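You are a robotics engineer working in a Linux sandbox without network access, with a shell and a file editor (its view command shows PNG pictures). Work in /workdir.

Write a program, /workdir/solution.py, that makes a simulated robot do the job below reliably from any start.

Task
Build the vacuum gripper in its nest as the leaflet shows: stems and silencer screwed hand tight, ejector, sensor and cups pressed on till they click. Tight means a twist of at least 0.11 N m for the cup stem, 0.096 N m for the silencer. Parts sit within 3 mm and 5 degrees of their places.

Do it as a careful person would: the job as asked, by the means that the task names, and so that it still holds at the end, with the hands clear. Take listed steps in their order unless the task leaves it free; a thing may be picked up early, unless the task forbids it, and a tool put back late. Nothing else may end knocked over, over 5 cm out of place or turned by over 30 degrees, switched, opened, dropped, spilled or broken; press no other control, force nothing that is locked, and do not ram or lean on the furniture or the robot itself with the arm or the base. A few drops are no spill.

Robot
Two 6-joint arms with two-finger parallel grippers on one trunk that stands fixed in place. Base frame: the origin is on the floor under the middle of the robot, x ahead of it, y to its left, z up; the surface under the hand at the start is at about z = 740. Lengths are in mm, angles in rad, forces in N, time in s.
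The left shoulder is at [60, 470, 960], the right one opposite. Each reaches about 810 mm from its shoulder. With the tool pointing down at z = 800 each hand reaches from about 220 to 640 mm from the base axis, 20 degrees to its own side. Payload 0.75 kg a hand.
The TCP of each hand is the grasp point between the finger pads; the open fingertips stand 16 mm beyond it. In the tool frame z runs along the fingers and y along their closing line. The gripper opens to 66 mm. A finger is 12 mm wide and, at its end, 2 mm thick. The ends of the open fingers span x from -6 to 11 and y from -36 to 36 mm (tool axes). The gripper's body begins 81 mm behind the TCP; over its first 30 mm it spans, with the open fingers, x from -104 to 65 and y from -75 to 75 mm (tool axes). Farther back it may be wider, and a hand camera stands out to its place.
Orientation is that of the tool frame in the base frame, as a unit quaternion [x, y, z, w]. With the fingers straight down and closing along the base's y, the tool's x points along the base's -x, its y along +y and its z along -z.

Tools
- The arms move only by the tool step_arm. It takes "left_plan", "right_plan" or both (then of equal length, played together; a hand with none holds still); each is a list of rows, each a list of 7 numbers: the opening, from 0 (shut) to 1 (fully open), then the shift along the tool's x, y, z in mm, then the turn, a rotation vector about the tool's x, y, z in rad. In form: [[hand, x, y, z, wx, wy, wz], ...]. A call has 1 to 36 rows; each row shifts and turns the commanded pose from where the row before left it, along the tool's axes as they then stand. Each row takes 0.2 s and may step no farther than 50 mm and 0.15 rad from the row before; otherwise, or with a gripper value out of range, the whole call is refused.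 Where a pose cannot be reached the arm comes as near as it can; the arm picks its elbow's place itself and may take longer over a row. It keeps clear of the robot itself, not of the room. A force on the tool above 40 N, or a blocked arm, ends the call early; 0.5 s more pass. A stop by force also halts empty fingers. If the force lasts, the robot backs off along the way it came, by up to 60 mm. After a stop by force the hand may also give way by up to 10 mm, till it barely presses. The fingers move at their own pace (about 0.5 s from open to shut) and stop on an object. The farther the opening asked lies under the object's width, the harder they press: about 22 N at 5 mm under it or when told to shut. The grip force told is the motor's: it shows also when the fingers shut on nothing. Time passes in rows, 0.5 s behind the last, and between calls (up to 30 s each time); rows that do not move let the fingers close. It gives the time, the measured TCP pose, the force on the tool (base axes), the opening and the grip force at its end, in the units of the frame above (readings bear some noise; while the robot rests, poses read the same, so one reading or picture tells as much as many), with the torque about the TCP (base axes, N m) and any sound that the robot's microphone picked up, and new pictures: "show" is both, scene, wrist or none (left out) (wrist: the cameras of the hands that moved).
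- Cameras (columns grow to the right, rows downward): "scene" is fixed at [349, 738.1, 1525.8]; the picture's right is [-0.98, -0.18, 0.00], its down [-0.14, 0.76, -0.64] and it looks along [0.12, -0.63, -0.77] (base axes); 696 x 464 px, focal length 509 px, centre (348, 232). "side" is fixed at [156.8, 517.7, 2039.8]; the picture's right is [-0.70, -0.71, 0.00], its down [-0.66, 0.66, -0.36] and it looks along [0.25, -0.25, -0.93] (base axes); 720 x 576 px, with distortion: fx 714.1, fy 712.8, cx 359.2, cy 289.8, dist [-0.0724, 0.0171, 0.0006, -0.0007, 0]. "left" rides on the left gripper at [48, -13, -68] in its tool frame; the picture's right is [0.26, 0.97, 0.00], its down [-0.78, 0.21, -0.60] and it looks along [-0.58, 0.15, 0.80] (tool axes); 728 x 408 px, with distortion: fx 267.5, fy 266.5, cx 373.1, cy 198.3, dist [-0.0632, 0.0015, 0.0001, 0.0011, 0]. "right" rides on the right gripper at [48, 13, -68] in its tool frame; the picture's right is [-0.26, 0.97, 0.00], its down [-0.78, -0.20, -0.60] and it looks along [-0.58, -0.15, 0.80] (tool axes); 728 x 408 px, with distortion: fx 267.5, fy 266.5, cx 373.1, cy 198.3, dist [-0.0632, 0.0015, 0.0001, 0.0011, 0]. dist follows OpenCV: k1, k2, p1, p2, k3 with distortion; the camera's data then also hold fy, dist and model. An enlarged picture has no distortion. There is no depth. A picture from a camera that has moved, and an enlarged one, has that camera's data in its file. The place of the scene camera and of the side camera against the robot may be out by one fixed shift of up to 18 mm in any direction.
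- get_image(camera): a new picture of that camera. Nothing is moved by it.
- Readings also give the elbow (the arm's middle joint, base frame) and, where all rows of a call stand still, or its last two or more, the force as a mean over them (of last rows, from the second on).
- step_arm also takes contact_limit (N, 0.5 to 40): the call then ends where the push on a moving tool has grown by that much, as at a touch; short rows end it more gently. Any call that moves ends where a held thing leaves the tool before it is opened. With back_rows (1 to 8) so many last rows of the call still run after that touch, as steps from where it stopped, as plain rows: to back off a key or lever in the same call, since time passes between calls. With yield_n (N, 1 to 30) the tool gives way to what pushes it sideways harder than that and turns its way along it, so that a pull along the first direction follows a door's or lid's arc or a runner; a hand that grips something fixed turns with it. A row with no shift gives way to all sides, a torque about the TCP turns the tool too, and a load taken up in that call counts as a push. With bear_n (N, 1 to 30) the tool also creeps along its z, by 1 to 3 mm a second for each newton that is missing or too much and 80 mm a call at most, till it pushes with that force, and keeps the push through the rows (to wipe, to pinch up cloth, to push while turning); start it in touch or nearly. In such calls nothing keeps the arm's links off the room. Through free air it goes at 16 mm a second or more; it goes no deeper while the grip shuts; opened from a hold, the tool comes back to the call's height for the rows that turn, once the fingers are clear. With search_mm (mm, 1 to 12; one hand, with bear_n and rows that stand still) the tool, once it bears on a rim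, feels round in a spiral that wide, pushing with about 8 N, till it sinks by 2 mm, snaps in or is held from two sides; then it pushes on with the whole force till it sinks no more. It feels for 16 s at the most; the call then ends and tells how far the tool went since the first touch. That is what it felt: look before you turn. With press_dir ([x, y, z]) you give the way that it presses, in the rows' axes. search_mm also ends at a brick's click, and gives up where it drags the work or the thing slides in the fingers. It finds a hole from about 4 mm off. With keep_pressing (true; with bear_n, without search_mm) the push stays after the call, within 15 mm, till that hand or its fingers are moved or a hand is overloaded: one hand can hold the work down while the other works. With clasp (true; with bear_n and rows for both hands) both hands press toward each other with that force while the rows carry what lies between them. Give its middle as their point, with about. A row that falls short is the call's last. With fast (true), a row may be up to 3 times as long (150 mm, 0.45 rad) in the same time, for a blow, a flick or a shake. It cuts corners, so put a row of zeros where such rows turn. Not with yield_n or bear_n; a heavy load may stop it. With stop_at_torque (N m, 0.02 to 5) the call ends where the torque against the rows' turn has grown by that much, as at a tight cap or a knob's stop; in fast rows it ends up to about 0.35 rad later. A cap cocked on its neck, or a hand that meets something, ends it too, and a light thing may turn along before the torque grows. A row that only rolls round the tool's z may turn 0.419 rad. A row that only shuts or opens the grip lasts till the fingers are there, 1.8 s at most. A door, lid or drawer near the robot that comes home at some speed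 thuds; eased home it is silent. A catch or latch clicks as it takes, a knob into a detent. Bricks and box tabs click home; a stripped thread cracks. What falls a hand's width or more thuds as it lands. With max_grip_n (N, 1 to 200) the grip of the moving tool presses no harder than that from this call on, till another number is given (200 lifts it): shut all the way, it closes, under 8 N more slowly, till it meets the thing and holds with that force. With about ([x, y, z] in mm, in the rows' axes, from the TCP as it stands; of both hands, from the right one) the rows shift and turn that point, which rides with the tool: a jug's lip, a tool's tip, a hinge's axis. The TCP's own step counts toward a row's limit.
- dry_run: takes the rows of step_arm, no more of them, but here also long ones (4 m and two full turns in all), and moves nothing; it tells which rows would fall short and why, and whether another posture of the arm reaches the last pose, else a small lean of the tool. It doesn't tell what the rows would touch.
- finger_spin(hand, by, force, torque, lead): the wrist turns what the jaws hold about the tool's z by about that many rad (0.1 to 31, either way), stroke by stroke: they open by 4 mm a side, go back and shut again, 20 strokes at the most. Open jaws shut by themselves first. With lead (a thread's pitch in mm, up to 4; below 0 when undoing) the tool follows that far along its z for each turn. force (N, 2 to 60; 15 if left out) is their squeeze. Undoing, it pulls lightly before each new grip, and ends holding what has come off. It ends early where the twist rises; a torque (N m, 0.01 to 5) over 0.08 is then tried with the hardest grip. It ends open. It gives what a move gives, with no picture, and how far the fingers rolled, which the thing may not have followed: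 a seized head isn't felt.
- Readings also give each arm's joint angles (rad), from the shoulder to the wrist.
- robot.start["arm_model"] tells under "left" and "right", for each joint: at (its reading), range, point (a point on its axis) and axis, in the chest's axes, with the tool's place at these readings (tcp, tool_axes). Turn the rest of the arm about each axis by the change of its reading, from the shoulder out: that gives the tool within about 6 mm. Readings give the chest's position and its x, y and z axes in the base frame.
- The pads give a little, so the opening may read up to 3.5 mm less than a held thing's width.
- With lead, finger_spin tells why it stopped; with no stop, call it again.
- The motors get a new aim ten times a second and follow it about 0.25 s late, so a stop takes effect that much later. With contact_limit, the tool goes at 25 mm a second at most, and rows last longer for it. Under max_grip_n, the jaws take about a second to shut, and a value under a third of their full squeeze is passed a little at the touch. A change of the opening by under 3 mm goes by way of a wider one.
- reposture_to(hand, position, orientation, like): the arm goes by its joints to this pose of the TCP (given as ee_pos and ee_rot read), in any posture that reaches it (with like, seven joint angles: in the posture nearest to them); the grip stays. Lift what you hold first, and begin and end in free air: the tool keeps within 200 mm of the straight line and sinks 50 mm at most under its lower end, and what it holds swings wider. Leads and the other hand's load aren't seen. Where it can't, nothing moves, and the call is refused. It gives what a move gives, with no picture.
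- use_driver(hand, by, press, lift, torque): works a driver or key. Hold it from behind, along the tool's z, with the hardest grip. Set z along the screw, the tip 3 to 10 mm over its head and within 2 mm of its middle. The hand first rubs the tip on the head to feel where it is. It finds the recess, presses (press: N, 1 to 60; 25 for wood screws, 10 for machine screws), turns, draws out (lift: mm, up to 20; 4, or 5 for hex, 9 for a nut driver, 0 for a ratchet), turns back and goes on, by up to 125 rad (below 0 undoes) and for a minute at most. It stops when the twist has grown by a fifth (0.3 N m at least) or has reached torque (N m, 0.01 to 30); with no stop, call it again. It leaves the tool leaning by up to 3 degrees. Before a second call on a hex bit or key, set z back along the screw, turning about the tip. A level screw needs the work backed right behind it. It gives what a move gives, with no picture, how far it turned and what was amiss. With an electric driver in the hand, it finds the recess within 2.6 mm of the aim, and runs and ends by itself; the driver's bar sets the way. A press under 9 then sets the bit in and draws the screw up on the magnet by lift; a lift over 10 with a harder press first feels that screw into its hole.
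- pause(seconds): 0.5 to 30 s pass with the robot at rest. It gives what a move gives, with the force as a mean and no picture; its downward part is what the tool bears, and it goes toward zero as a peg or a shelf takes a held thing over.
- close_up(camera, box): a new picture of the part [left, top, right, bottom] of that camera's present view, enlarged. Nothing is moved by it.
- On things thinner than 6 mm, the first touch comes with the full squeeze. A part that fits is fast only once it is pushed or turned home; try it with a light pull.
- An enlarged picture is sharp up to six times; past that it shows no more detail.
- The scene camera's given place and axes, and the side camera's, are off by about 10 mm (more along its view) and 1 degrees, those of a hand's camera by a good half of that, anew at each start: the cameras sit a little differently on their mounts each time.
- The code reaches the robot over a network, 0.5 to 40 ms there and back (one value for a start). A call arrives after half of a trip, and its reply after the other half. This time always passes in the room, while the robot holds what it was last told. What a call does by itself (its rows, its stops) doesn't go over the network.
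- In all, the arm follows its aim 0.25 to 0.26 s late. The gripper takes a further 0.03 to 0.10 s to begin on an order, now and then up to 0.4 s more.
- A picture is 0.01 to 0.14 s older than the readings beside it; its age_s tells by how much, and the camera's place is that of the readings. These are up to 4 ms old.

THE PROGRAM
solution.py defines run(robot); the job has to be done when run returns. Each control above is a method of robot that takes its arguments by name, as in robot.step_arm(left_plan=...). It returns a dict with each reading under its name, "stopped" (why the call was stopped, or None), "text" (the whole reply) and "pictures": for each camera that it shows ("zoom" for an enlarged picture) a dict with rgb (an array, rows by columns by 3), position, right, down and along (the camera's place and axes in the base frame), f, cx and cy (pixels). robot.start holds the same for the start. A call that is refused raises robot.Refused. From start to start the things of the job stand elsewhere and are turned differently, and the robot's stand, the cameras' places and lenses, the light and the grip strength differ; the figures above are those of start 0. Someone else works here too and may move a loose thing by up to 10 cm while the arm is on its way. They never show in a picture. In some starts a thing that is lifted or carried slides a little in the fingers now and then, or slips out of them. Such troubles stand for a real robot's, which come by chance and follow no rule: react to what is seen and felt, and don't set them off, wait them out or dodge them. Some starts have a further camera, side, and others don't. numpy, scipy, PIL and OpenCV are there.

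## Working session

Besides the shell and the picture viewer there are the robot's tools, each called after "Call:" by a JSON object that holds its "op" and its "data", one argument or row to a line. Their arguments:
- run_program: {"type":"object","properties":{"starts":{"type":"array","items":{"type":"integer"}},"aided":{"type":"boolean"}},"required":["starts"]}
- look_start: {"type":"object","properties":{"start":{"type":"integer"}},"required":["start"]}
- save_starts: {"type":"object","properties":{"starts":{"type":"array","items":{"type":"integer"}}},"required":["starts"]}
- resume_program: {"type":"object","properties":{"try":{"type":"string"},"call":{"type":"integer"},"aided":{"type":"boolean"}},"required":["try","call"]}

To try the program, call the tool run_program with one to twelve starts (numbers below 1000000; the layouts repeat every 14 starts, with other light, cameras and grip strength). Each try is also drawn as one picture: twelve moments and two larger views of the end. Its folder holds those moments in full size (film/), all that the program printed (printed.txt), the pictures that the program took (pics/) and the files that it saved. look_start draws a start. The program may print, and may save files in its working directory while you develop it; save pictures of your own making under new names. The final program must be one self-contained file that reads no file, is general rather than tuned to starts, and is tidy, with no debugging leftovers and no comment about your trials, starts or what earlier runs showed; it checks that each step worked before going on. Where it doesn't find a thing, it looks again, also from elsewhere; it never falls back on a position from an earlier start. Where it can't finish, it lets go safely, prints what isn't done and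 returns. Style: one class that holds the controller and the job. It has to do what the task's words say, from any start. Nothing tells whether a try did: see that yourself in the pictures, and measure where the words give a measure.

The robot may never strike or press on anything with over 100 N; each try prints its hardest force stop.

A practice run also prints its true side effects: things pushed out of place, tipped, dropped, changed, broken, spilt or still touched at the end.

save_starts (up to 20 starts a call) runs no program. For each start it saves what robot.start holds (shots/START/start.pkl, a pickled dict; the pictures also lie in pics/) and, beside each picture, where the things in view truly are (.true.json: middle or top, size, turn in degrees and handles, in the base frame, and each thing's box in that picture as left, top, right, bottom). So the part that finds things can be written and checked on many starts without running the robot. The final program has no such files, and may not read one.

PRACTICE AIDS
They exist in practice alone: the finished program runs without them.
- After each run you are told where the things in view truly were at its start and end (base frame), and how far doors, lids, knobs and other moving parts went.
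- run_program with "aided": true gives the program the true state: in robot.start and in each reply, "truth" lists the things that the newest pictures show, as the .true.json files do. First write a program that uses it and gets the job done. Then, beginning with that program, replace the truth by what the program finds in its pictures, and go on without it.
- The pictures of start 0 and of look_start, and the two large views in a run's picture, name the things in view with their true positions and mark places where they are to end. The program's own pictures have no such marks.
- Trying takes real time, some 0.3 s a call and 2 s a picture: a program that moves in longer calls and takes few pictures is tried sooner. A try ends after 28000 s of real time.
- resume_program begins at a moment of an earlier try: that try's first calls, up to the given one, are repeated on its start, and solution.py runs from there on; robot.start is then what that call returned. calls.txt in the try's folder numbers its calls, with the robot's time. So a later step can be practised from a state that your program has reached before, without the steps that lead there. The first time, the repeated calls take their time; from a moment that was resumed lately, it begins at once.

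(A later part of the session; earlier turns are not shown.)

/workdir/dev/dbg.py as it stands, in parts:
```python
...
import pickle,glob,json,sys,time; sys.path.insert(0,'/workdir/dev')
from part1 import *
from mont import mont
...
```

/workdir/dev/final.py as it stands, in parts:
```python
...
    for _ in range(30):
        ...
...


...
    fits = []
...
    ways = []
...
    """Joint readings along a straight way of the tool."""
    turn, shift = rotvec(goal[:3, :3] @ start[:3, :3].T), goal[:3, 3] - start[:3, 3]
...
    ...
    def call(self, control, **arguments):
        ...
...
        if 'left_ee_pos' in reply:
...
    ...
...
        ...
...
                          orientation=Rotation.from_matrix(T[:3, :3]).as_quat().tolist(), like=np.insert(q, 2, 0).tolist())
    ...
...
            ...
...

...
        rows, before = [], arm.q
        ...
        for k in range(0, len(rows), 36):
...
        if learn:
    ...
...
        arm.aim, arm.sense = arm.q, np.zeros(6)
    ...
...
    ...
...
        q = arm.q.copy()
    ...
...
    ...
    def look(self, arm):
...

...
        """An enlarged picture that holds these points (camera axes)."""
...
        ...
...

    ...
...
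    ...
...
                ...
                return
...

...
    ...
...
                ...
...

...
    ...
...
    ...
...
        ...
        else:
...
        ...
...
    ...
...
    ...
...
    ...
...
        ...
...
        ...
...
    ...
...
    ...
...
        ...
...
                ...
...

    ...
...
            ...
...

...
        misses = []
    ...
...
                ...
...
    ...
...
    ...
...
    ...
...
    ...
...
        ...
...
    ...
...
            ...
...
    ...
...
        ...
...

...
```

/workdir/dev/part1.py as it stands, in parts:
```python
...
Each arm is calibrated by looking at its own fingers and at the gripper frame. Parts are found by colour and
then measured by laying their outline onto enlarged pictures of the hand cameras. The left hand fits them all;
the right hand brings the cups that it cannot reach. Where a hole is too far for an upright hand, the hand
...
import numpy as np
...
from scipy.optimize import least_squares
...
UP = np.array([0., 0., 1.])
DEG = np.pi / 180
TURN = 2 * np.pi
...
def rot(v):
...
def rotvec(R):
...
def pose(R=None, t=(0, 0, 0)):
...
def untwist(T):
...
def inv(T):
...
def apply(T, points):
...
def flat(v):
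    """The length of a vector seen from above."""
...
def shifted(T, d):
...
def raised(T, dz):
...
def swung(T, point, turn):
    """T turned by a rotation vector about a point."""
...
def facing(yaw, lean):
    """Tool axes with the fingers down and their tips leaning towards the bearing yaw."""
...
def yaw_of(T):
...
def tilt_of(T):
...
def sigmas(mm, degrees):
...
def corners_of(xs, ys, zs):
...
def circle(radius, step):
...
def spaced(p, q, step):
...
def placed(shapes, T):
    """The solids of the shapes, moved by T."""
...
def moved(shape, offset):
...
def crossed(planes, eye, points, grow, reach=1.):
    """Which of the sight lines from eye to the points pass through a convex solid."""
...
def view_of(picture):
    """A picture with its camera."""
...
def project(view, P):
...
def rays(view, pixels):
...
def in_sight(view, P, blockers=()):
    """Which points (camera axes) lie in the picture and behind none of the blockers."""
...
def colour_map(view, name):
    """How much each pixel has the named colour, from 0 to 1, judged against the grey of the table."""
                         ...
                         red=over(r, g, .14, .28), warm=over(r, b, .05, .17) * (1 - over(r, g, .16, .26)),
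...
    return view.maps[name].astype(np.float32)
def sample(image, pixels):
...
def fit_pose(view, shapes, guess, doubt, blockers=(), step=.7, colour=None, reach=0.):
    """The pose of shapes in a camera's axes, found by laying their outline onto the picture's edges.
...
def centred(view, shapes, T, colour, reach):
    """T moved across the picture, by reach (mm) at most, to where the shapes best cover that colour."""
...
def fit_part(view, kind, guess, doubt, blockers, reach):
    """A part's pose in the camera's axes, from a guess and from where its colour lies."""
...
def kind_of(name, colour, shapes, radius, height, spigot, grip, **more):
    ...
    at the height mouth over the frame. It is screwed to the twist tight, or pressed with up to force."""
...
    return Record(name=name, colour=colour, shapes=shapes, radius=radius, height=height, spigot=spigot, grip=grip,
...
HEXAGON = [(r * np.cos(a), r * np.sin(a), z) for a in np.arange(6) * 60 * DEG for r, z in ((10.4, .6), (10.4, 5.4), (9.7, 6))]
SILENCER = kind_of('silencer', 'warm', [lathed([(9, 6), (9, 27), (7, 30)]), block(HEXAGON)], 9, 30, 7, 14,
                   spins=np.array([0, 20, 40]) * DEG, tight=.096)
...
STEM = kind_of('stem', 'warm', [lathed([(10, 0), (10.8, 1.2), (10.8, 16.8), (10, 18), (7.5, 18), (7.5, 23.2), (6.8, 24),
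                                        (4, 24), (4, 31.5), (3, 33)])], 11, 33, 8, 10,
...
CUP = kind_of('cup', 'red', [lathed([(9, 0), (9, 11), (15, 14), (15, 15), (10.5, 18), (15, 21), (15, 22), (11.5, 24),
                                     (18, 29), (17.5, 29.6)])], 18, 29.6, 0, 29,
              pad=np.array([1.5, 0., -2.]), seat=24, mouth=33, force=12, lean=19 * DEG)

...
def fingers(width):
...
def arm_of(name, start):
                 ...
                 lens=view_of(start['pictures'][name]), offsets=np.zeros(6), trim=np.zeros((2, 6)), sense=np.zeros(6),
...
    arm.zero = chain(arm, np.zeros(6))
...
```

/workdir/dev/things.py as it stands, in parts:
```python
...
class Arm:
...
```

```bash
cd /workdir; cat > dev/part2.py <<'E'

# ---------------------------------------------------------------- finding parts and planning the hand's place

CLEAR_Z = 895.  # the fingertips travel at this height or above
SIGHT = np.array([-np.sin(22 * DEG), 0, np.cos(22 * DEG)])  # the camera's line just past the fingertips
AREAS = dict(red=(300, 4000), green=(40, 400), warm=(150, 1600), blue=(2500, 40000))
LEANS = np.arange(0, 46, 5) * DEG
TURNS = np.arange(-100, 101, 4) * DEG
FRAME_POSTS = [(x, y, 22) for x in (-49, -16, 16, 49) for y in (-78, 78)] + [(0, y, 29) for y in (-43, 0, 43)]


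def lookout(arm, point, distance, turn=0., lean=0.):
    """A pose whose camera has a point in view. Where that is too far, the hand leans more and stays back."""
    for _ in range(30):
        R = facing(bearing(arm, point) + turn, lean)
        T = pose(R, point - R @ (arm.drawn_mount[:3, 3] + distance * SIGHT))
        if easy(arm, T):
            return T
        lean, distance = min(lean + 3 * DEG, 40 * DEG), distance + 10
    raise RuntimeError('the hand cannot look there')


def patches(view, eye, colour, z):
    """Patches of a colour, of a part's size and not printed on paper, as they would lie at the height z."""
    mask = cv2.morphologyEx((colour_map(view, colour) > .5).astype(np.uint8), cv2.MORPH_CLOSE, np.ones((3, 3)))
    count, labels, stats, centres = cv2.connectedComponentsWithStats(mask)
    found = []
    for k in range(1, count):
        ray, across, down = rays(view, centres[k] + [[0, 0], [1, 0], [0, 1]]) @ eye[:3, :3].T
        far = (z - eye[2, 3]) / min(ray[2], -1e-3)
        area = stats[k, 4] * far ** 2 * np.linalg.norm(np.cross(across - ray, down - ray))
        if ray[2] < -.3 and AREAS[colour][0] < area < AREAS[colour][1]:
            own = labels == k
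            around = cv2.dilate(own.astype(np.uint8), np.ones((13, 13))) > mask
            if colour_map(view, 'white')[around].mean() < .25 and colour_map(view, 'red')[own].mean() < .2 + (colour == 'red'):
                found.append(Record(at=eye[:3, 3] + far * ray, ray=ray, area=area, colour=colour,
                                    yellow=colour_map(view, 'yellow')[own].mean() > .3))
    return found


def find_frame(view, eye, blockers):
    """The frame's pose in the camera's axes, with nothing known but that it lies level at its usual height."""
    fits = []
    for patch in sorted(patches(view, eye, 'blue', FRAME_Z - 5), key=lambda patch: -patch.area)[:2]:
        for yaw in np.arange(-60, 91, 30) * DEG:
            guess = centred(view, FRAME, inv(eye) @ pose(rot(UP * yaw), (*patch.at[:2], FRAME_Z)), 'blue', 70)
            fits.append(fit_pose(view, FRAME, guess, sigmas(20, (4, 4, 15)), blockers, 2., 'blue', 25))
    return max(fits, key=lambda fit: fit.count * fit.share ** 2, default=None)


def over_frame(frame, point, margin):
    return (abs(apply(inv(frame), point)[:2]) < np.array([64, 93]) + margin).all()


def opening_for(kind):
    return 2 * kind.radius + 15


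def room(arm, kind, base, lean, posts):
    """For each of TURNS, how far the open hand keeps from other things and from the leaflet's side of the table
    when it holds a part there; negative where the arm does not get there easily."""
    hand, back = hand_points(arm, opening_for(kind)), max(arm.frame[0, 3] + 70, base[0] + 50)
    out = np.full(len(TURNS), -1.)
    for k, turn in enumerate(TURNS):
        T = gripping(kind, base, bearing(arm, base) + turn, lean)
        if easy(arm, T) and easy(arm, raised(T, 20)):
            P = apply(T, hand)
            out[k] = min(clearance(P, posts), (back + .5 * (P[:, 2] - TABLE_Z) - P[:, 0]).min())
    return out


def grasp(arm, kind, base, lean, posts):
    """The best yaw to take a part with at that lean, or None."""
    free = room(arm, kind, base, lean, posts)
    free = minimum_filter1d(free, 3, mode='constant')
    if free.max() > 4:
        return bearing(arm, base) + TURNS[np.argmax(np.where(free > 4, np.minimum(free, 12) - 2 * abs(TURNS), -99))]
    return None


def stances(arm, kind, base, posts):
    """The ways to fit a part at base, best first: a lean, the yaws that the hand can swing between,
    and the yaw from which its camera sees the hole."""
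    ways = []
    for lean in LEANS[LEANS >= kind.lean]:
        free = np.flatnonzero(room(arm, kind, base, lean, posts) > 3)
        for run in np.split(free, np.flatnonzero(np.diff(free) > 1) + 1):
            if len(run) > 4:
                yaws = bearing(arm, base) + TURNS[run]
                eyes = [apply(gripping(kind, base, yaw, lean), arm.mount[:3, 3]) for yaw in yaws]
                sight = [min(clearance(spaced(eye, base + UP * (kind.mouth - kind.seat), 3), posts), 14) for eye in eyes]
                best = np.argmax(sight - 4 * abs(yaws - yaws.mean()) - 20 * (np.minimum(run - run[0], run[-1] - run) < 2))
                sector = min(np.ptp(yaws), TURN if kind.tight else 60 * DEG)
                ways.append(Record(lean=lean, low=yaws[0], high=yaws[-1], yaw=yaws[best], worth=sector - 2.5 * lean))
    return sorted(ways, key=lambda way: -way.worth)


def bareness(view, eye, blockers, spot):
    """How far the table round a spot is seen to be bare."""
    taken = np.max([colour_map(view, name) for name in ('dark', 'blue', 'red', 'warm')], axis=0)
    for radius in range(5, 61, 5):
        P = apply(inv(eye), spot + radius * circle(radius, 4)[0])
        if not in_sight(view, P, blockers).all() or sample(taken, project(view, P)).max() > .7:
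            return radius - 5
    return 60


def standing(arm, base, yaw):
    """The tool's pose at that yaw with the held part upright at base."""
    T = pose(t=base) @ inv(arm.held.T)
    return swung(T, base, UP * (yaw - yaw_of(T)))


def line(arm, start, goal, mm):
    """Joint readings along a straight way of the tool."""
    turn, shift = rotvec(goal[:3, :3] @ start[:3, :3].T), goal[:3, 3] - start[:3, 3]
    n = int(max(np.linalg.norm(shift) / mm, np.linalg.norm(turn) / .08)) + 1
    return [solve(arm, pose(rot(turn * s) @ start[:3, :3], start[:3, 3] + shift * s)) for s in np.arange(1, n + 1) / n]


def route(arm, goal):
    """Joint readings along a way that goes up, over and down."""
    def lifted(T):
        return raised(T, max(0, CLEAR_Z - apply(T, PAD)[2]))

    start = tool(arm, arm.aim)
    up, over = lifted(start), lifted(goal)
    a, b = solve(arm, up), solve(arm, over)
    n = int(max(np.linalg.norm(up[:3, 3] - over[:3, 3]) / 42, np.linalg.norm(untwist(inv(up) @ over)[3:]) / .125,
                abs(a - b).max() / .2)) + 1
    across = [solve(arm, lifted(tool(arm, q))) for q in np.linspace(a, b, n + 1)[1:]]
    return line(arm, start, up, 30) + across + line(arm, over, goal, 25)


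def pushing(arm, q, point, force):
    """The joints' torques that push a point of the tool down."""
    return -force * jacobian(arm, q + arm.offsets, point)[2] / 1000


# ---------------------------------------------------------------- the controller and the job

class Assembler:
    PARKS = dict(left=(330, 380, 960), right=(330, -260, 960))
    SEARCH = dict(left=[(570, 390), (420, 390), (420, 210), (570, 540), (420, 540), (290, 380), (570, 150), (400, 20)],
                  right=[(500, -110), (400, 0), (570, -260), (420, -260), (290, -60), (600, -20)])

    def __init__(self, robot):
        self.robot = robot
        self.left, self.right = arm_of('left', robot.start), arm_of('right', robot.start)
        self.heard = ''
        self.slots = []
        self.hints = dict.fromkeys(('silencer', 'ejector', 'sensor'), self.SEARCH['left'][0])
        self.hints.update(stem=self.SEARCH['left'][1], cup=self.SEARCH['right'][0])

    # ------------------------------------------------------------ moving

    def call(self, control, **arguments):
        try:
            reply = getattr(self.robot, control)(**arguments)
        except self.robot.Refused as refusal:
            raise RuntimeError(f'{control} was refused: {refusal}') from None
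        if 'left_ee_pos' in reply:
            take_readings(self.left, reply)
            take_readings(self.right, reply)
        self.heard += str(reply.get('heard', ''))
        return reply

    def jump(self, arm, goal):
        """Go by the joints through free air, which also makes the arm's command known exactly."""
        q = solve(arm, goal)
        told = q - slack(arm, q)[0]
        T = read(arm, told)
        reply = self.call('reposture_to', hand=arm.name, position=T[:3, 3].tolist(),
                          orientation=Rotation.from_matrix(T[:3, :3]).as_quat().tolist(), like=np.insert(q, 2, 0).tolist())
        arm.told, arm.aim, arm.sense, arm.astray = told, arm.q, np.zeros(6), False
        self.check(arm, reply)

    @staticmethod
    def check(arm, reply):
        if reply['stopped']:
            arm.told, arm.aim, arm.sense, arm.astray = arm.q - slack(arm, arm.q)[0], arm.q, np.zeros(6), True
            raise RuntimeError(f'the {arm.name} arm stopped: {reply["stopped"]}')

    def play(self, arm, steps, learn=False):
        """Go through steps of (joint readings, opening or None, joint torques to add). Each command leads its
        joint by what weight and friction hold it back; with learn, that is trimmed by where the arm ends."""
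        rows, before = [], arm.q
        for q, opening, torque in steps:
            arm.opening = arm.opening if opening is None else opening
            arm.sense, arm.aim = np.clip(arm.sense + (q - arm.aim) / .0015, -1, 1), q
            middle, half = slack(arm, q)
            ahead = [q - middle + arm.sense * half + torque / STIFFNESS]
            while ahead:
                row = untwist(inv(read(arm, arm.told)) @ read(arm, ahead[-1]))
                if np.linalg.norm(row[:3]) > 49.5 or np.linalg.norm(row[3:]) > .149:
                    ahead.append((arm.told + ahead[-1]) / 2)
                else:
                    rows.append([float(arm.opening / 66), *row.tolist()])
                    arm.told = ahead.pop()
        for k in range(0, len(rows), 36):
            self.check(arm, self.call('step_arm', **{arm.name + '_plan': rows[k:k + 36]}))
        if learn:
            miss = (abs(arm.q - before) > .006) * np.clip(arm.q - arm.aim, -.008, .008)
            arm.trim += .3 * miss * np.array([arm.sense > .99, arm.sense < -.99])

    def travel(self, arm, goal, opening=None):
        self.play(arm, [(q, opening, 0) for q in route(arm, goal)], learn=True)

    def move(self, arm, goal, opening=None, mm=12.):
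        self.play(arm, [(q, opening, 0) for q in line(arm, tool(arm, arm.aim), goal, mm)], learn=True)

    def creep(self, arm, goal, rows=1, opening=None, torque=0):
        """Go a little way from where the arm is to these joint readings; joints with no way to go are left slack."""
        arm.aim, arm.sense = arm.q, np.zeros(6)
        self.play(arm, [(q, opening, torque) for q in np.linspace(arm.q, goal, rows + 1)[1:]])

    def settle(self, arm, point, goal, within):
        """Bring a point of the tool to a goal nearby."""
        for _ in range(4):
            miss = goal - apply(tool(arm), point)
            if flat(miss) < within and abs(miss[2]) < 1.5 * within:
                break
            q = solve(arm, shifted(tool(arm), miss)) if flat(miss) > 2.5 else inch(arm, point, goal)
            self.creep(arm, q, int(np.linalg.norm(miss) / 4) + 1)

    def rise(self, arm, mm):
        self.creep(arm, solve(arm, raised(tool(arm), mm / 3)), 3)
        self.move(arm, raised(tool(arm, arm.aim), 2 * mm / 3), mm=15)

    def sink(self, arm, point, mm):
        """Lower a point of the tool by the shoulder alone, which keeps it to a line and presses but lightly."""
        q = arm.q.copy()
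        q[1] -= mm / jacobian(arm, q + arm.offsets, point)[2, 1]
        self.creep(arm, q, int(abs(mm) / 1.2) + 1)

    def park(self, arm):
        point = np.array(self.PARKS[arm.name], float)
        goal = pose(facing(bearing(arm, point), 0), point)
        if arm.astray:
            self.jump(arm, goal)
        elif np.linalg.norm(tool(arm)[:3, 3] - point) > 30:
            self.travel(arm, goal, None if arm.held else 66)

    def visit(self, arm, goal):
        """Take a picture from a pose, with the other arm out of the way."""
        self.park(self.right if arm is self.left else self.left)
        self.travel(arm, goal, None if arm.held else 66)
        return self.look(arm)

    # ------------------------------------------------------------ seeing

    def look(self, arm):
        return view_of(self.call('get_image', camera=arm.name)['pictures'][arm.name])

    def zoom(self, arm, points):
        """An enlarged picture that holds these points (camera axes)."""
        u = project(arm.lens, points)
        box = np.clip(np.r_[u.min(0) - 3, u.max(0) + 3], 0, np.tile(arm.lens.size, 2))
        if (box[2:] - box[:2]).min() < 10:
            raise RuntimeError('the place is out of the picture')
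        return view_of(self.call('close_up', camera=arm.name, box=[int(x) for x in box])['pictures']['zoom'])

    def zoom_on(self, arm, kind, T, margin, below=0):
        r = kind.radius + margin
        return self.zoom(arm, apply(T, corners_of((-r, r), (-r, r), (-5 - below, kind.height + 3))))

    def hulls(self, frame):
        """The parts on the frame, as solids."""
        return [planes for slot in self.slots if slot.filled for planes in placed(slot.kind.hull, frame @ pose(t=slot.at))]

    def posts(self, arm, but=None):
        """The parts on the frame, as upright cylinders."""
        return [(*apply(arm.frame, slot.at)[:2], radius, FRAME_Z + slot.at[2] + top)
                for slot in self.slots if slot.filled and (but is None or flat(slot.at - but.at) > 1)
                for radius, top in slot.kind.posts]

    def see_fingers(self, arm, view):
        fit = fit_pose(view, fingers(arm.width), inv(arm.mount), sigmas(6, .7), (), .7, 'dark', 14)
        if fit.share < .75:
            return None
        close = self.zoom(arm, apply(fit.T, [(x, y, z) for x, z in ((9, 17), (-11, -7)) for y in (-41, 41)]))
        fine = fit_pose(close, fingers(arm.width), fit.T, sigmas(6, .7), (), .5, 'dark', 1)
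        return fine if fine.share > .75 else fit

    def see_frame(self, arm, view, reach=6., doubt=sigmas(4, 1.5)):
        guess = inv(camera(arm)) @ arm.frame
        blockers = own_blockers(arm) + self.hulls(guess)
        if arm.held:
            blockers += placed(arm.held.kind.hull, inv(arm.mount) @ arm.held.T)
        return fit_pose(view, FRAME, guess, doubt, blockers, 2., 'blue', reach)

    def see_held(self, arm, view, reach):
        """Measure anew how the part sits in the fingers."""
        kind = arm.held.kind
        for doubt in (sigmas(2, (4, 4, 15)), sigmas(5, (10, 10, 15))):
            guesses = [arm.held.T] if doubt[0] < 3 else [swung(arm.held.T, kind.pad, (0, a * DEG, 0)) for a in range(-24, 25, 8)]
            fit = max((fit_part(view, kind, inv(arm.mount) @ T, doubt, own_blockers(arm), reach) for T in guesses),
                      key=lambda fit: fit.merit)
            if fit.score > .55:
                arm.held.T = arm.mount @ fit.T
                return
        raise RuntimeError(f'the {kind.name} is not seen in the fingers')

    def see_seat(self, arm, slot, close, frame, blockers):
        """The frame's pose (camera axes) made exact round a slot, from an enlarged picture."""
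        below = [other for other in self.slots if other.filled and flat(other.at - slot.at) < 1 and other.at[2] < slot.at[2]]
        shapes = FRAME + [moved(shape, other.at) for other in below for shape in other.kind.shapes]
        others = [planes for other in self.slots if other.filled and flat(other.at - slot.at) > 1
                  for planes in placed(other.kind.hull, frame @ pose(t=other.at))]
        shapes = [moved(shape, -slot.at) for shape in shapes]
        fit = fit_pose(close, shapes, frame @ pose(t=slot.at), sigmas(1.5, .4), own_blockers(arm) + others + blockers)
        return fit.T @ pose(t=-slot.at) if fit.score > .4 else frame

    def frame_in_view(self, arm):
        view = self.look(arm)
        for reach, doubt in ((6, sigmas(4, 1.5)), (15, sigmas(10, 4))):
            fit = self.see_frame(arm, view, reach, doubt)
            if fit.share > .6 and fit.count > 40:
                return fit.T
        raise RuntimeError('the frame is not seen')

    def see_mouth(self, arm, slot, frame=None):
        """Measure the held part and its place in one picture. Gives the frame's pose as the arm reckons it here."""
        kind = slot.kind
        frame = self.frame_in_view(arm) if frame is None else inv(camera(arm)) @ frame
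        part = inv(arm.mount) @ arm.held.T
        gap = apply(inv(frame), part[:3, 3])[2]
        close = self.zoom_on(arm, kind, part, 12, max(gap, 0))
        self.see_held(arm, close, 8)
        return camera(arm) @ self.see_seat(arm, slot, close, frame, placed(kind.shapes, inv(arm.mount) @ arm.held.T))

    def height_of(self, arm, slot):
        """How far the part in a slot stands above its seat, or None if none is there. Notes where the seat is."""
        kind, slot.filled = slot.kind, True
        frame = self.frame_in_view(arm)
        close = self.zoom_on(arm, kind, frame @ pose(t=slot.at + 4 * UP), 12, slot.at[2] + 4)
        frame = self.see_seat(arm, slot, close, frame, placed(kind.hull, frame @ pose(t=slot.at)))
        blockers = own_blockers(arm) + [planes for other in self.slots if other.filled and flat(other.at - slot.at) > 1
                                        for planes in placed(other.kind.hull, frame @ pose(t=other.at))]
        fit = max((fit_pose(close, kind.shapes, frame @ pose(rot(UP * spin), slot.at + UP * z), sigmas((.5, .5, 2), (2, 2, 15)), blockers)
                   for z in np.arange(0, kind.mouth - kind.seat + kind.spigot, 2.5) for spin in kind.spins), key=lambda fit: fit.merit)
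        slot.filled, slot.seat = fit.score > .5, apply(camera(arm) @ frame, slot.at)
        return (inv(frame) @ fit.T)[2, 3] - slot.at[2] if slot.filled else None

    def calibrate(self, arm, near):
        """Look at the fingers and at the frame from several sides, and fit the arm's errors to that."""
        hand, sights, views = None, [], []
        for dx, dy in ((0, 0), (-100, 0), (0, -150), (0, 150), (-100, -150), (-100, 150)):
            view = self.visit(arm, lookout(arm, np.array([near[0] + dx, near[1] + dy, FRAME_Z]), 300))
            hand = hand or self.see_fingers(arm, view)
            arm.mount = inv(hand.T) if hand else arm.mount
            fit = find_frame(view, camera(arm), own_blockers(arm))
            if fit and fit.share > .7 and fit.count > 150:
                break
        else:
            raise RuntimeError('the frame is not found')
        arm.frame = camera(arm) @ fit.T
        for distance, turn, lean in ((200, 45, 10), (220, -45, 25), (230, 0, 35), (260, 20, 0), (260, -20, 15), (0, 0, 0)):
            if fit.share > .7:
                sights.append((arm.q, fit))
                views.append((view, fit.T, own_blockers(arm)))
                adjust(arm, hand, sights)
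            if hand and len(sights) >= 4 or not distance:
                break
            view = self.visit(arm, lookout(arm, arm.frame[:3, 3], distance, turn * DEG, lean * DEG))
            hand = hand or self.see_fingers(arm, view)
            fit = self.see_frame(arm, view, 12, sigmas(10, 3))
        if not hand or len(sights) < 3:
            raise RuntimeError(f'the {arm.name} arm cannot be calibrated')
        return views

    def survey(self):
        """Calibrate both arms, tell the frame's ends apart by their holes, and list the slots in the leaflet's order."""
        self.park(self.right)
        self.park(self.left)
        views = self.calibrate(self.left, (540, 150))
        senses = [pose(), pose(rot(UP * np.pi))]
        counts = [sum(fit_pose(view, FRAME, T @ sense, sigmas(1, .3), blockers, 1., 'blue', 0).count for view, T, blockers in views)
                  for sense in senses]
        self.left.frame = self.left.frame @ senses[np.argmax(counts)]
        self.calibrate(self.right, self.left.frame[:2, 3])
        if self.right.frame[:3, 0] @ self.left.frame[:3, 0] < 0:
            self.right.frame = self.right.frame @ senses[1]
        corners = sorted(CORNERS, key=lambda xy: -flat(apply(self.left.frame, (*xy, 0)) - self.left.points[1]))
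        places = [(SILENCER, (0, 0)), (EJECTOR, (0, 43)), (SENSOR, (0, -43))]
        places += [(kind, xy) for kind in (STEM, CUP) for xy in corners]
        self.slots = [Record(kind=kind, at=np.array([*xy, kind.seat], float), filled=False, done=False, seat=None, way=None)
                      for kind, xy in places]

    # ------------------------------------------------------------ fetching

    def find(self, arm, kind, point):
        """Look for a loose part of that kind round a point. Gives where it stands and what is around it, or None."""
        view = self.visit(arm, lookout(arm, np.array([*point[:2], HOLDER_Z]), 290))
        eye = camera(arm)
        loose = [patch for colour in ('red', 'green', 'warm') for patch in patches(view, eye, colour, HOLDER_Z + 20)
                 if not over_frame(arm.frame, patch.at, 5) and not self.on_frame(arm, eye, patch)]
        likely = [patch for patch in loose if patch.colour == kind.colour and patch.yellow == (kind is EJECTOR)]
        for patch in sorted(likely, key=lambda patch: flat(patch.at[:2] - point[:2]))[:6]:
            base = self.identify(arm, kind, patch)
            if base is not None:
                posts = [(*other.at[:2], 20 if other.colour == 'red' else 13, HOLDER_Z + 33) for other in loose if other is not patch]
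                posts += [(*apply(arm.frame, (x, y, 0))[:2], r, FRAME_Z) for x, y, r in FRAME_POSTS]
                return Record(kind=kind, base=base, posts=posts + self.posts(arm))
        return None

    def on_frame(self, arm, eye, patch):
        """Whether a patch is one of the parts already fitted."""
        return any(crossed(planes, eye[:3, 3], patch.at[None], 6, 2)[0] for planes in self.hulls(arm.frame))

    def identify(self, arm, kind, patch):
        """Where the part of a patch stands, in a holder or on the table, if it is of that kind."""
        def guess(kind, z):
            top = z + (27 if kind is SENSOR else .6 * kind.height)
            return inv(camera(arm)) @ pose(t=patch.at + patch.ray * (top - patch.at[2]) / patch.ray[2] + UP * (z - top))

        rivals = [(other, HOLDER_Z + 1) for other in (STEM, SILENCER) if kind in (STEM, SILENCER)] or [(kind, HOLDER_Z + 1)]
        rivals += [(CUP, TABLE_Z)] * (kind is CUP)
        close = self.zoom_on(arm, kind, guess(kind, HOLDER_Z), 12)
        fits = [fit_part(close, other, guess(other, z), sigmas((6, 6, 3), (1.5, 1.5, 15)), own_blockers(arm), 10) for other, z in rivals]
        best = np.argmax([fit.merit for fit in fits])
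        return apply(camera(arm), fits[best].T[:3, 3]) if rivals[best][0] is kind and fits[best].score > .5 else None

    def take(self, arm, part, lean, yaw):
        kind, base = part.kind, part.base
        self.travel(arm, raised(gripping(kind, base, yaw, lean), 45), 56)
        guess = inv(camera(arm)) @ pose(t=base)
        fit = fit_part(self.zoom_on(arm, kind, guess, 14), kind, guess, sigmas((8, 8, 3), (1, 1, 15)), own_blockers(arm), 12)
        if fit.score < .5:
            raise RuntimeError(f'the {kind.name} is no longer there')
        seen = camera(arm) @ fit.T
        goal = gripping(kind, seen[:3, 3], yaw, lean)
        self.move(arm, raised(goal, 32), opening_for(kind))
        self.settle(arm, kind.pad, apply(raised(goal, 32), kind.pad), 2.5)
        self.move(arm, raised(goal, 4), mm=8)
        self.settle(arm, kind.pad, apply(goal, kind.pad), .8)
        held = Record(kind=kind, T=inv(tool(arm)) @ seen, origin=seen[:3, 3], yaw=yaw)
        self.play(arm, [(arm.aim, 0, 0)] * 3)
        if not 1.3 * kind.radius < arm.width < 2 * kind.radius + 2:
            raise RuntimeError(f'the fingers missed the {kind.name}')
        arm.held = held
        self.rise(arm, 55)
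        self.see_held(arm, self.zoom_on(arm, kind, inv(arm.mount) @ held.T, 10), 6)

    def let_go(self, arm, kind):
        self.creep(arm, arm.q, 2)
        arm.held = None
        self.play(arm, [(arm.aim, opening, 0) for opening in np.linspace(arm.width, opening_for(kind), 4)[[1, 2, 3, 3]]])
        self.rise(arm, 42)

    def set_down(self, arm, base, yaw):
        kind, foot = arm.held.kind, arm.held.T[:3, 3]
        self.travel(arm, standing(arm, base + UP * (kind.spigot + 15), yaw))
        self.see_held(arm, self.zoom_on(arm, kind, inv(arm.mount) @ arm.held.T, 10), 8)
        self.move(arm, standing(arm, base + UP * (kind.spigot + 10), yaw))
        self.settle(arm, foot, base + UP * (kind.spigot + 6), 1)
        self.sink(arm, foot, kind.spigot + 10)
        self.let_go(arm, kind)

    def bring(self, arm, part, lean):
        """Stand a cup on a bare spot where the left hand can take it at that lean. Gives the spot, or None."""
        leans = (own for own in LEANS if grasp(arm, CUP, part.base, own, part.posts) is not None)
        first = next(leans, None)
        if first is None:
            return None
        middle = np.array([380., 0., TABLE_Z])
        view = self.visit(arm, lookout(arm, middle + (40, 0, 0), 380))
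        spots = [middle + (x, y, 0) for x in range(-80, 61, 20) for y in range(-100, 121, 20)]
        bare = [bareness(view, camera(arm), own_blockers(arm), spot) for spot in spots]
        order = sorted(range(len(spots)), key=lambda k: flat(spots[k] - middle) - 5 * bare[k])
        for own in (first, *leans):
            for spot in [spots[k] for k in order if bare[k] >= 35][:15]:
                yaw = grasp(arm, CUP, spot, own, part.posts)
                if yaw is not None and grasp(self.left, CUP, spot, lean, part.posts) is not None:
                    self.take(arm, part, own, grasp(arm, CUP, part.base, own, part.posts))
                    self.set_down(arm, spot, yaw)
                    return spot
        return None

    def fetch(self, slot):
        """Get a part for a slot into the left hand."""
        kind, left = slot.kind, self.left
        ways = stances(left, kind, apply(left.frame, slot.at), self.posts(left, slot))[:1 if kind is CUP else 6]
        if not ways:
            raise RuntimeError('the place is out of reach')
        hint = np.array(self.hints[kind.name][:2])
        looks = [(arm, np.array(point, float)) for arm in (left, self.right) for point in self.SEARCH[arm.name]]
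        looks.sort(key=lambda look: flat(look[1] - hint))
        looks.insert(0, (looks[0][0], hint))
        for _ in range(len(looks) + 2):
            arm, point = looks.pop(0)
            looks.append((arm, point))
            part = self.find(arm, kind, point)
            if part is None:
                continue
            if part.base[2] > TABLE_Z + 9:
                self.hints[kind.name] = part.base
            base = part.base if arm is left else apply(left.frame @ inv(arm.frame), part.base) + (10, -15, 0)
            for way in ways:
                yaw = grasp(left, kind, base, way.lean, part.posts)
                if yaw is not None and arm is left:
                    slot.way = way
                    return self.take(left, part, way.lean, yaw)
                if yaw is not None:
                    looks.insert(0, (left, base))
                    break
            else:
                spot = self.bring(arm, part, ways[0].lean) if kind is CUP else None
                looks.insert(0, (self.right if arm is left else left, part.base) if spot is None else (left, spot))
        raise RuntimeError(f'no {kind.name} is found within reach')

    # ------------------------------------------------------------ fitting

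    def engage(self, arm, slot):
        """Put the held part's spigot into its hole, or the held cup over its barb."""
        kind, way = slot.kind, slot.way
        mouth = np.array([*slot.at[:2], kind.mouth])

        def tip():
            return apply(arm.held.T, -UP * kind.spigot)

        def hover(frame, gap):
            return standing(arm, apply(frame, mouth) + UP * (kind.spigot + gap), way.yaw)

        self.park(self.right)
        self.travel(arm, hover(arm.frame, 18))
        frame = self.see_mouth(arm, slot)
        for offset in ((0, 0), (1, 0), (-1, 0), (0, 1), (0, -1), (0, 0)):
            if tilt_of(inv(frame) @ tool(arm) @ arm.held.T) > 2.5 * DEG:
                self.move(arm, hover(frame, 12))
            aside = rot(UP * way.yaw) @ (*offset, 0)
            self.settle(arm, tip(), apply(frame, mouth) + aside + UP * 4.5, 1.5)
            for _ in range(3):
                frame = self.see_mouth(arm, slot, frame)
                if self.aim_at(arm, tip(), apply(frame, mouth) + aside) < .7:
                    break
            self.sink(arm, tip(), apply(tool(arm), tip())[2] - apply(frame, mouth)[2] + 5.5)
            frame = self.see_mouth(arm, slot, frame)
            miss = apply(inv(frame) @ tool(arm), tip()) - mouth
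            if miss[2] < -1.8 and flat(miss) < 2:
                slot.filled = True
                return
            self.sink(arm, tip(), -6)
            frame = self.see_mouth(arm, slot)
        raise RuntimeError(f'the {kind.name} does not go in')

    def aim_at(self, arm, point, goal):
        """Bend the wrist so that lowering the shoulder will bring a point of the tool to a goal.
        Gives how far it would have missed before."""
        misses = []
        for _ in range(4):
            q = inch(arm, point, goal)
            q[1] = arm.q[1]
            misses.append(flat(apply(tool(arm, q), point) - apply(tool(arm), point)))
            if misses[-1] < .3:
                break
            self.creep(arm, q)
        return misses[0]

    def screw(self, arm, slot, seat):
        """Turn the part clockwise in strokes, till the twist stays above what is asked."""
        kind, way = slot.kind, slot.way

        def swing(start, end, opening, force):
            count = int(abs(end - start) / .14) + 1
            qs = [solve(arm, gripping(kind, seat + 3 * UP, yaw, way.lean)) for yaw in np.linspace(start, end, count + 1)[1:]]
            return [(q, opening, pushing(arm, q, kind.pad, force)) for q in qs]

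        start, high = way.yaw if arm.held else way.high, 0
        slot.turned = slot.turned if hasattr(slot, 'turned') else 0
        limit = slot.turned + 6.5 * TURN
        while slot.turned < limit:
            steps = [(arm.aim, 0, 0)] * 3
            pieces = int((start - way.low) / (60 * DEG)) + 1 if slot.turned + start - way.low > 3.3 * TURN else 1
            yaws = np.linspace(start, way.low, pieces + 1)
            for a, b in zip(yaws, yaws[1:]):
                self.play(arm, steps + swing(a, b, 0, 1))
                steps, slot.turned = [], slot.turned + a - b
                if arm.width < kind.radius:
                    raise RuntimeError(f'the {kind.name} is not in the fingers')
                high = high + 1 if arm.twist > kind.tight + .04 else 0
                if high >= 2 and slot.turned > 3 * TURN:
                    return True
            arm.held, start = None, way.high
            self.play(arm, [(arm.aim, opening_for(kind), 0)] * 2 + swing(way.low, way.high, None, 0), learn=True)
        return False

    def press(self, arm, point, most, travel):
        """Push a point of the tool down ever harder, till something clicks. Tells whether it did."""
        start = apply(tool(arm), point)
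        for force in np.linspace(most / 6, most, 6):
            now = apply(tool(arm), point)
            if 'snap' in self.heard or start[2] - now[2] > travel:
                break
            q = inch(arm, point, np.r_[start[:2], now[2] - .5])
            self.creep(arm, q, 3, torque=pushing(arm, q, point, force))
        return 'snap' in self.heard

    def push_on(self, arm, top, way, most, travel, opening):
        """Press on a place with the ends of the fingers."""
        ends, R = np.array([3., 0., 16.]), facing(way.yaw, way.lean)
        self.travel(arm, pose(R, top + UP * 15 - R @ ends), opening)
        self.settle(arm, ends, top + UP * 6, 1)
        self.aim_at(arm, ends, top)
        self.sink(arm, ends, 7)
        clicked = self.press(arm, ends, most, travel)
        self.creep(arm, arm.q, 2)
        self.rise(arm, 30)
        return clicked

    def inspect(self, arm, slot):
        """Go where the slot is in view, and measure its part's height."""
        self.park(self.right)
        self.travel(arm, raised(gripping(slot.kind, apply(arm.frame, slot.at), slot.way.yaw, slot.way.lean), 45), 56)
        return self.height_of(arm, slot)

    def fit(self, slot):
        """One go at a slot, from whatever state it is in."""
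        arm, kind = self.left, slot.kind
        height = self.inspect(arm, slot) if slot.filled else None
        if height is None:
            if not arm.held:
                self.fetch(slot)
            self.heard, slot.fast, slot.turned = '', False, 0
            self.engage(arm, slot)
            if kind.tight:
                axis = apply(tool(arm), arm.held.T[:3, 3])
                slot.fast = self.screw(arm, slot, axis - 3.5 * UP)
            else:
                slot.fast = self.press(arm, arm.held.T[:3, 3], kind.force, kind.mouth - kind.seat + kind.spigot + 2)
            self.let_go(arm, kind)
        elif kind.tight:
            goal = gripping(kind, slot.seat + 3 * UP, slot.way.high, slot.way.lean)
            self.move(arm, raised(goal, 32), opening_for(kind))
            self.move(arm, goal, mm=8)
            slot.fast = self.screw(arm, slot, slot.seat)
            self.let_go(arm, kind)
        else:
            top = slot.seat + UP * (kind.height + height - 4 * (kind is CUP))
            slot.fast = self.push_on(arm, top, slot.way, kind.force + 6, height + 6, 8) or slot.fast
        height = self.inspect(arm, slot)
        if height is None or height > 1.2 or not slot.fast:
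            raise RuntimeError(f'the {kind.name} is not home yet')
        slot.done = True

    def recover(self):
        """Get both hands into free air. A part that is in its hole stays there."""
        for arm in (self.left, self.right):
            if arm.held and (arm.width < arm.held.kind.radius or any(slot.filled and not slot.done for slot in self.slots)):
                arm.held = None
            if apply(tool(arm), PAD)[2] < CLEAR_Z - 40:
                self.creep(arm, arm.q, 3, None if arm.held else min(max(arm.width + 14, 30), 66))
                self.rise(arm, CLEAR_Z - apply(tool(arm), PAD)[2])
            if arm.astray:
                self.jump(arm, raised(tool(arm), 10))

    def persist(self, work, *arguments):
        """Try a piece of work some times over. Tells whether it was done."""
        for _ in range(5):
            try:
                self.recover()
                work(*arguments)
                return True
            except RuntimeError as trouble:
                print('Trouble:', trouble)
        return False

    def finish(self):
        for arm in (self.left, self.right):
            if arm.held:
                self.set_down(arm, arm.held.origin, arm.held.yaw)
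            self.park(arm)

    def run(self):
        if self.slots or self.persist(self.survey):
            for slot in self.slots:
                if not slot.done and not self.persist(self.fit, slot):
                    break
        self.persist(self.finish)
        missing = [slot.kind.name for slot in self.slots if not slot.done] if self.slots else ['all parts']
        print('Not fitted: ' + ', '.join(missing) if missing else 'The vacuum gripper is built.')


def run(robot):
    Assembler(robot).run()
E
python3 - <<'E'
import re
p='/workdir/dev/part1.py'; s=open(p).read()
s=s.replace("from scipy.ndimage import gaussian_filter1d","from scipy.ndimage import gaussian_filter1d, minimum_filter1d")
s=s.replace("yellow=over(g, b, .3, .45), dark=np.clip((.75 - light) / .3, 0, 1))","yellow=over(g, b, .3, .45), dark=np.clip((.75 - light) / .3, 0, 1),\n                         white=np.clip((light - 1.15) / .15, 0, 1))")
s=s.replace("mouth=0, tight=None, force=None,\n","mouth=0, tight=None, force=None, lean=0,\n                 posts=[(radius + .5, height)],")
s=s.replace("posts=[(radius + .5, height)],                 hull=","posts=[(radius + .5, height)], hull=")
s=s.replace("11, 33, 8, 10, tight=.11)","11, 33, 8, 10,\n               posts=[(11, 18), (7.5, 24), (4, 33)], tight=.11)")
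s=s.replace("mouth=33, force=12)","mouth=33, force=12, lean=19 * DEG)")
s=s.replace("opening=66., frame=None, held=None, last_find=None)","opening=66., astray=True, frame=None, held=None)")
open(p,'w').write(s)
E
cat > dev/build.sh <<'E'
#!/bin/bash
cd /workdir; cat dev/part1.py dev/part2.py > dev/final.py; python3 -c "import sys; sys.path.insert(0,'dev'); import final"
E
chmod +x dev/build.sh; dev/build.sh; sed -i 's/from part1 import \*/from final import */' dev/dbg.py; grep -n "def kind_of" -A8 dev/part1.py
```

```text
442:def kind_of(name, colour, shapes, radius, height, spigot, grip, **more):
443-    """A kind of part. It is held at the height grip with the point pad of the fingers, and its spigot enters
444-    at the height mouth over the frame. It is screwed to the twist tight, or pressed with up to force."""
445-    usual = dict(coloured=shapes, spins=[0], pad=PAD, seat=0, mouth=0, tight=None, force=None, lean=0,
446-                 posts=[(radius + .5, height)], hull=[lathed([(radius + 1, 0), (radius + 1, height + 1)])])
447-    return Record(name=name, colour=colour, shapes=shapes, radius=radius, height=height, spigot=spigot, grip=grip,
448-                  **{**usual, **more})
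449-
450-
```

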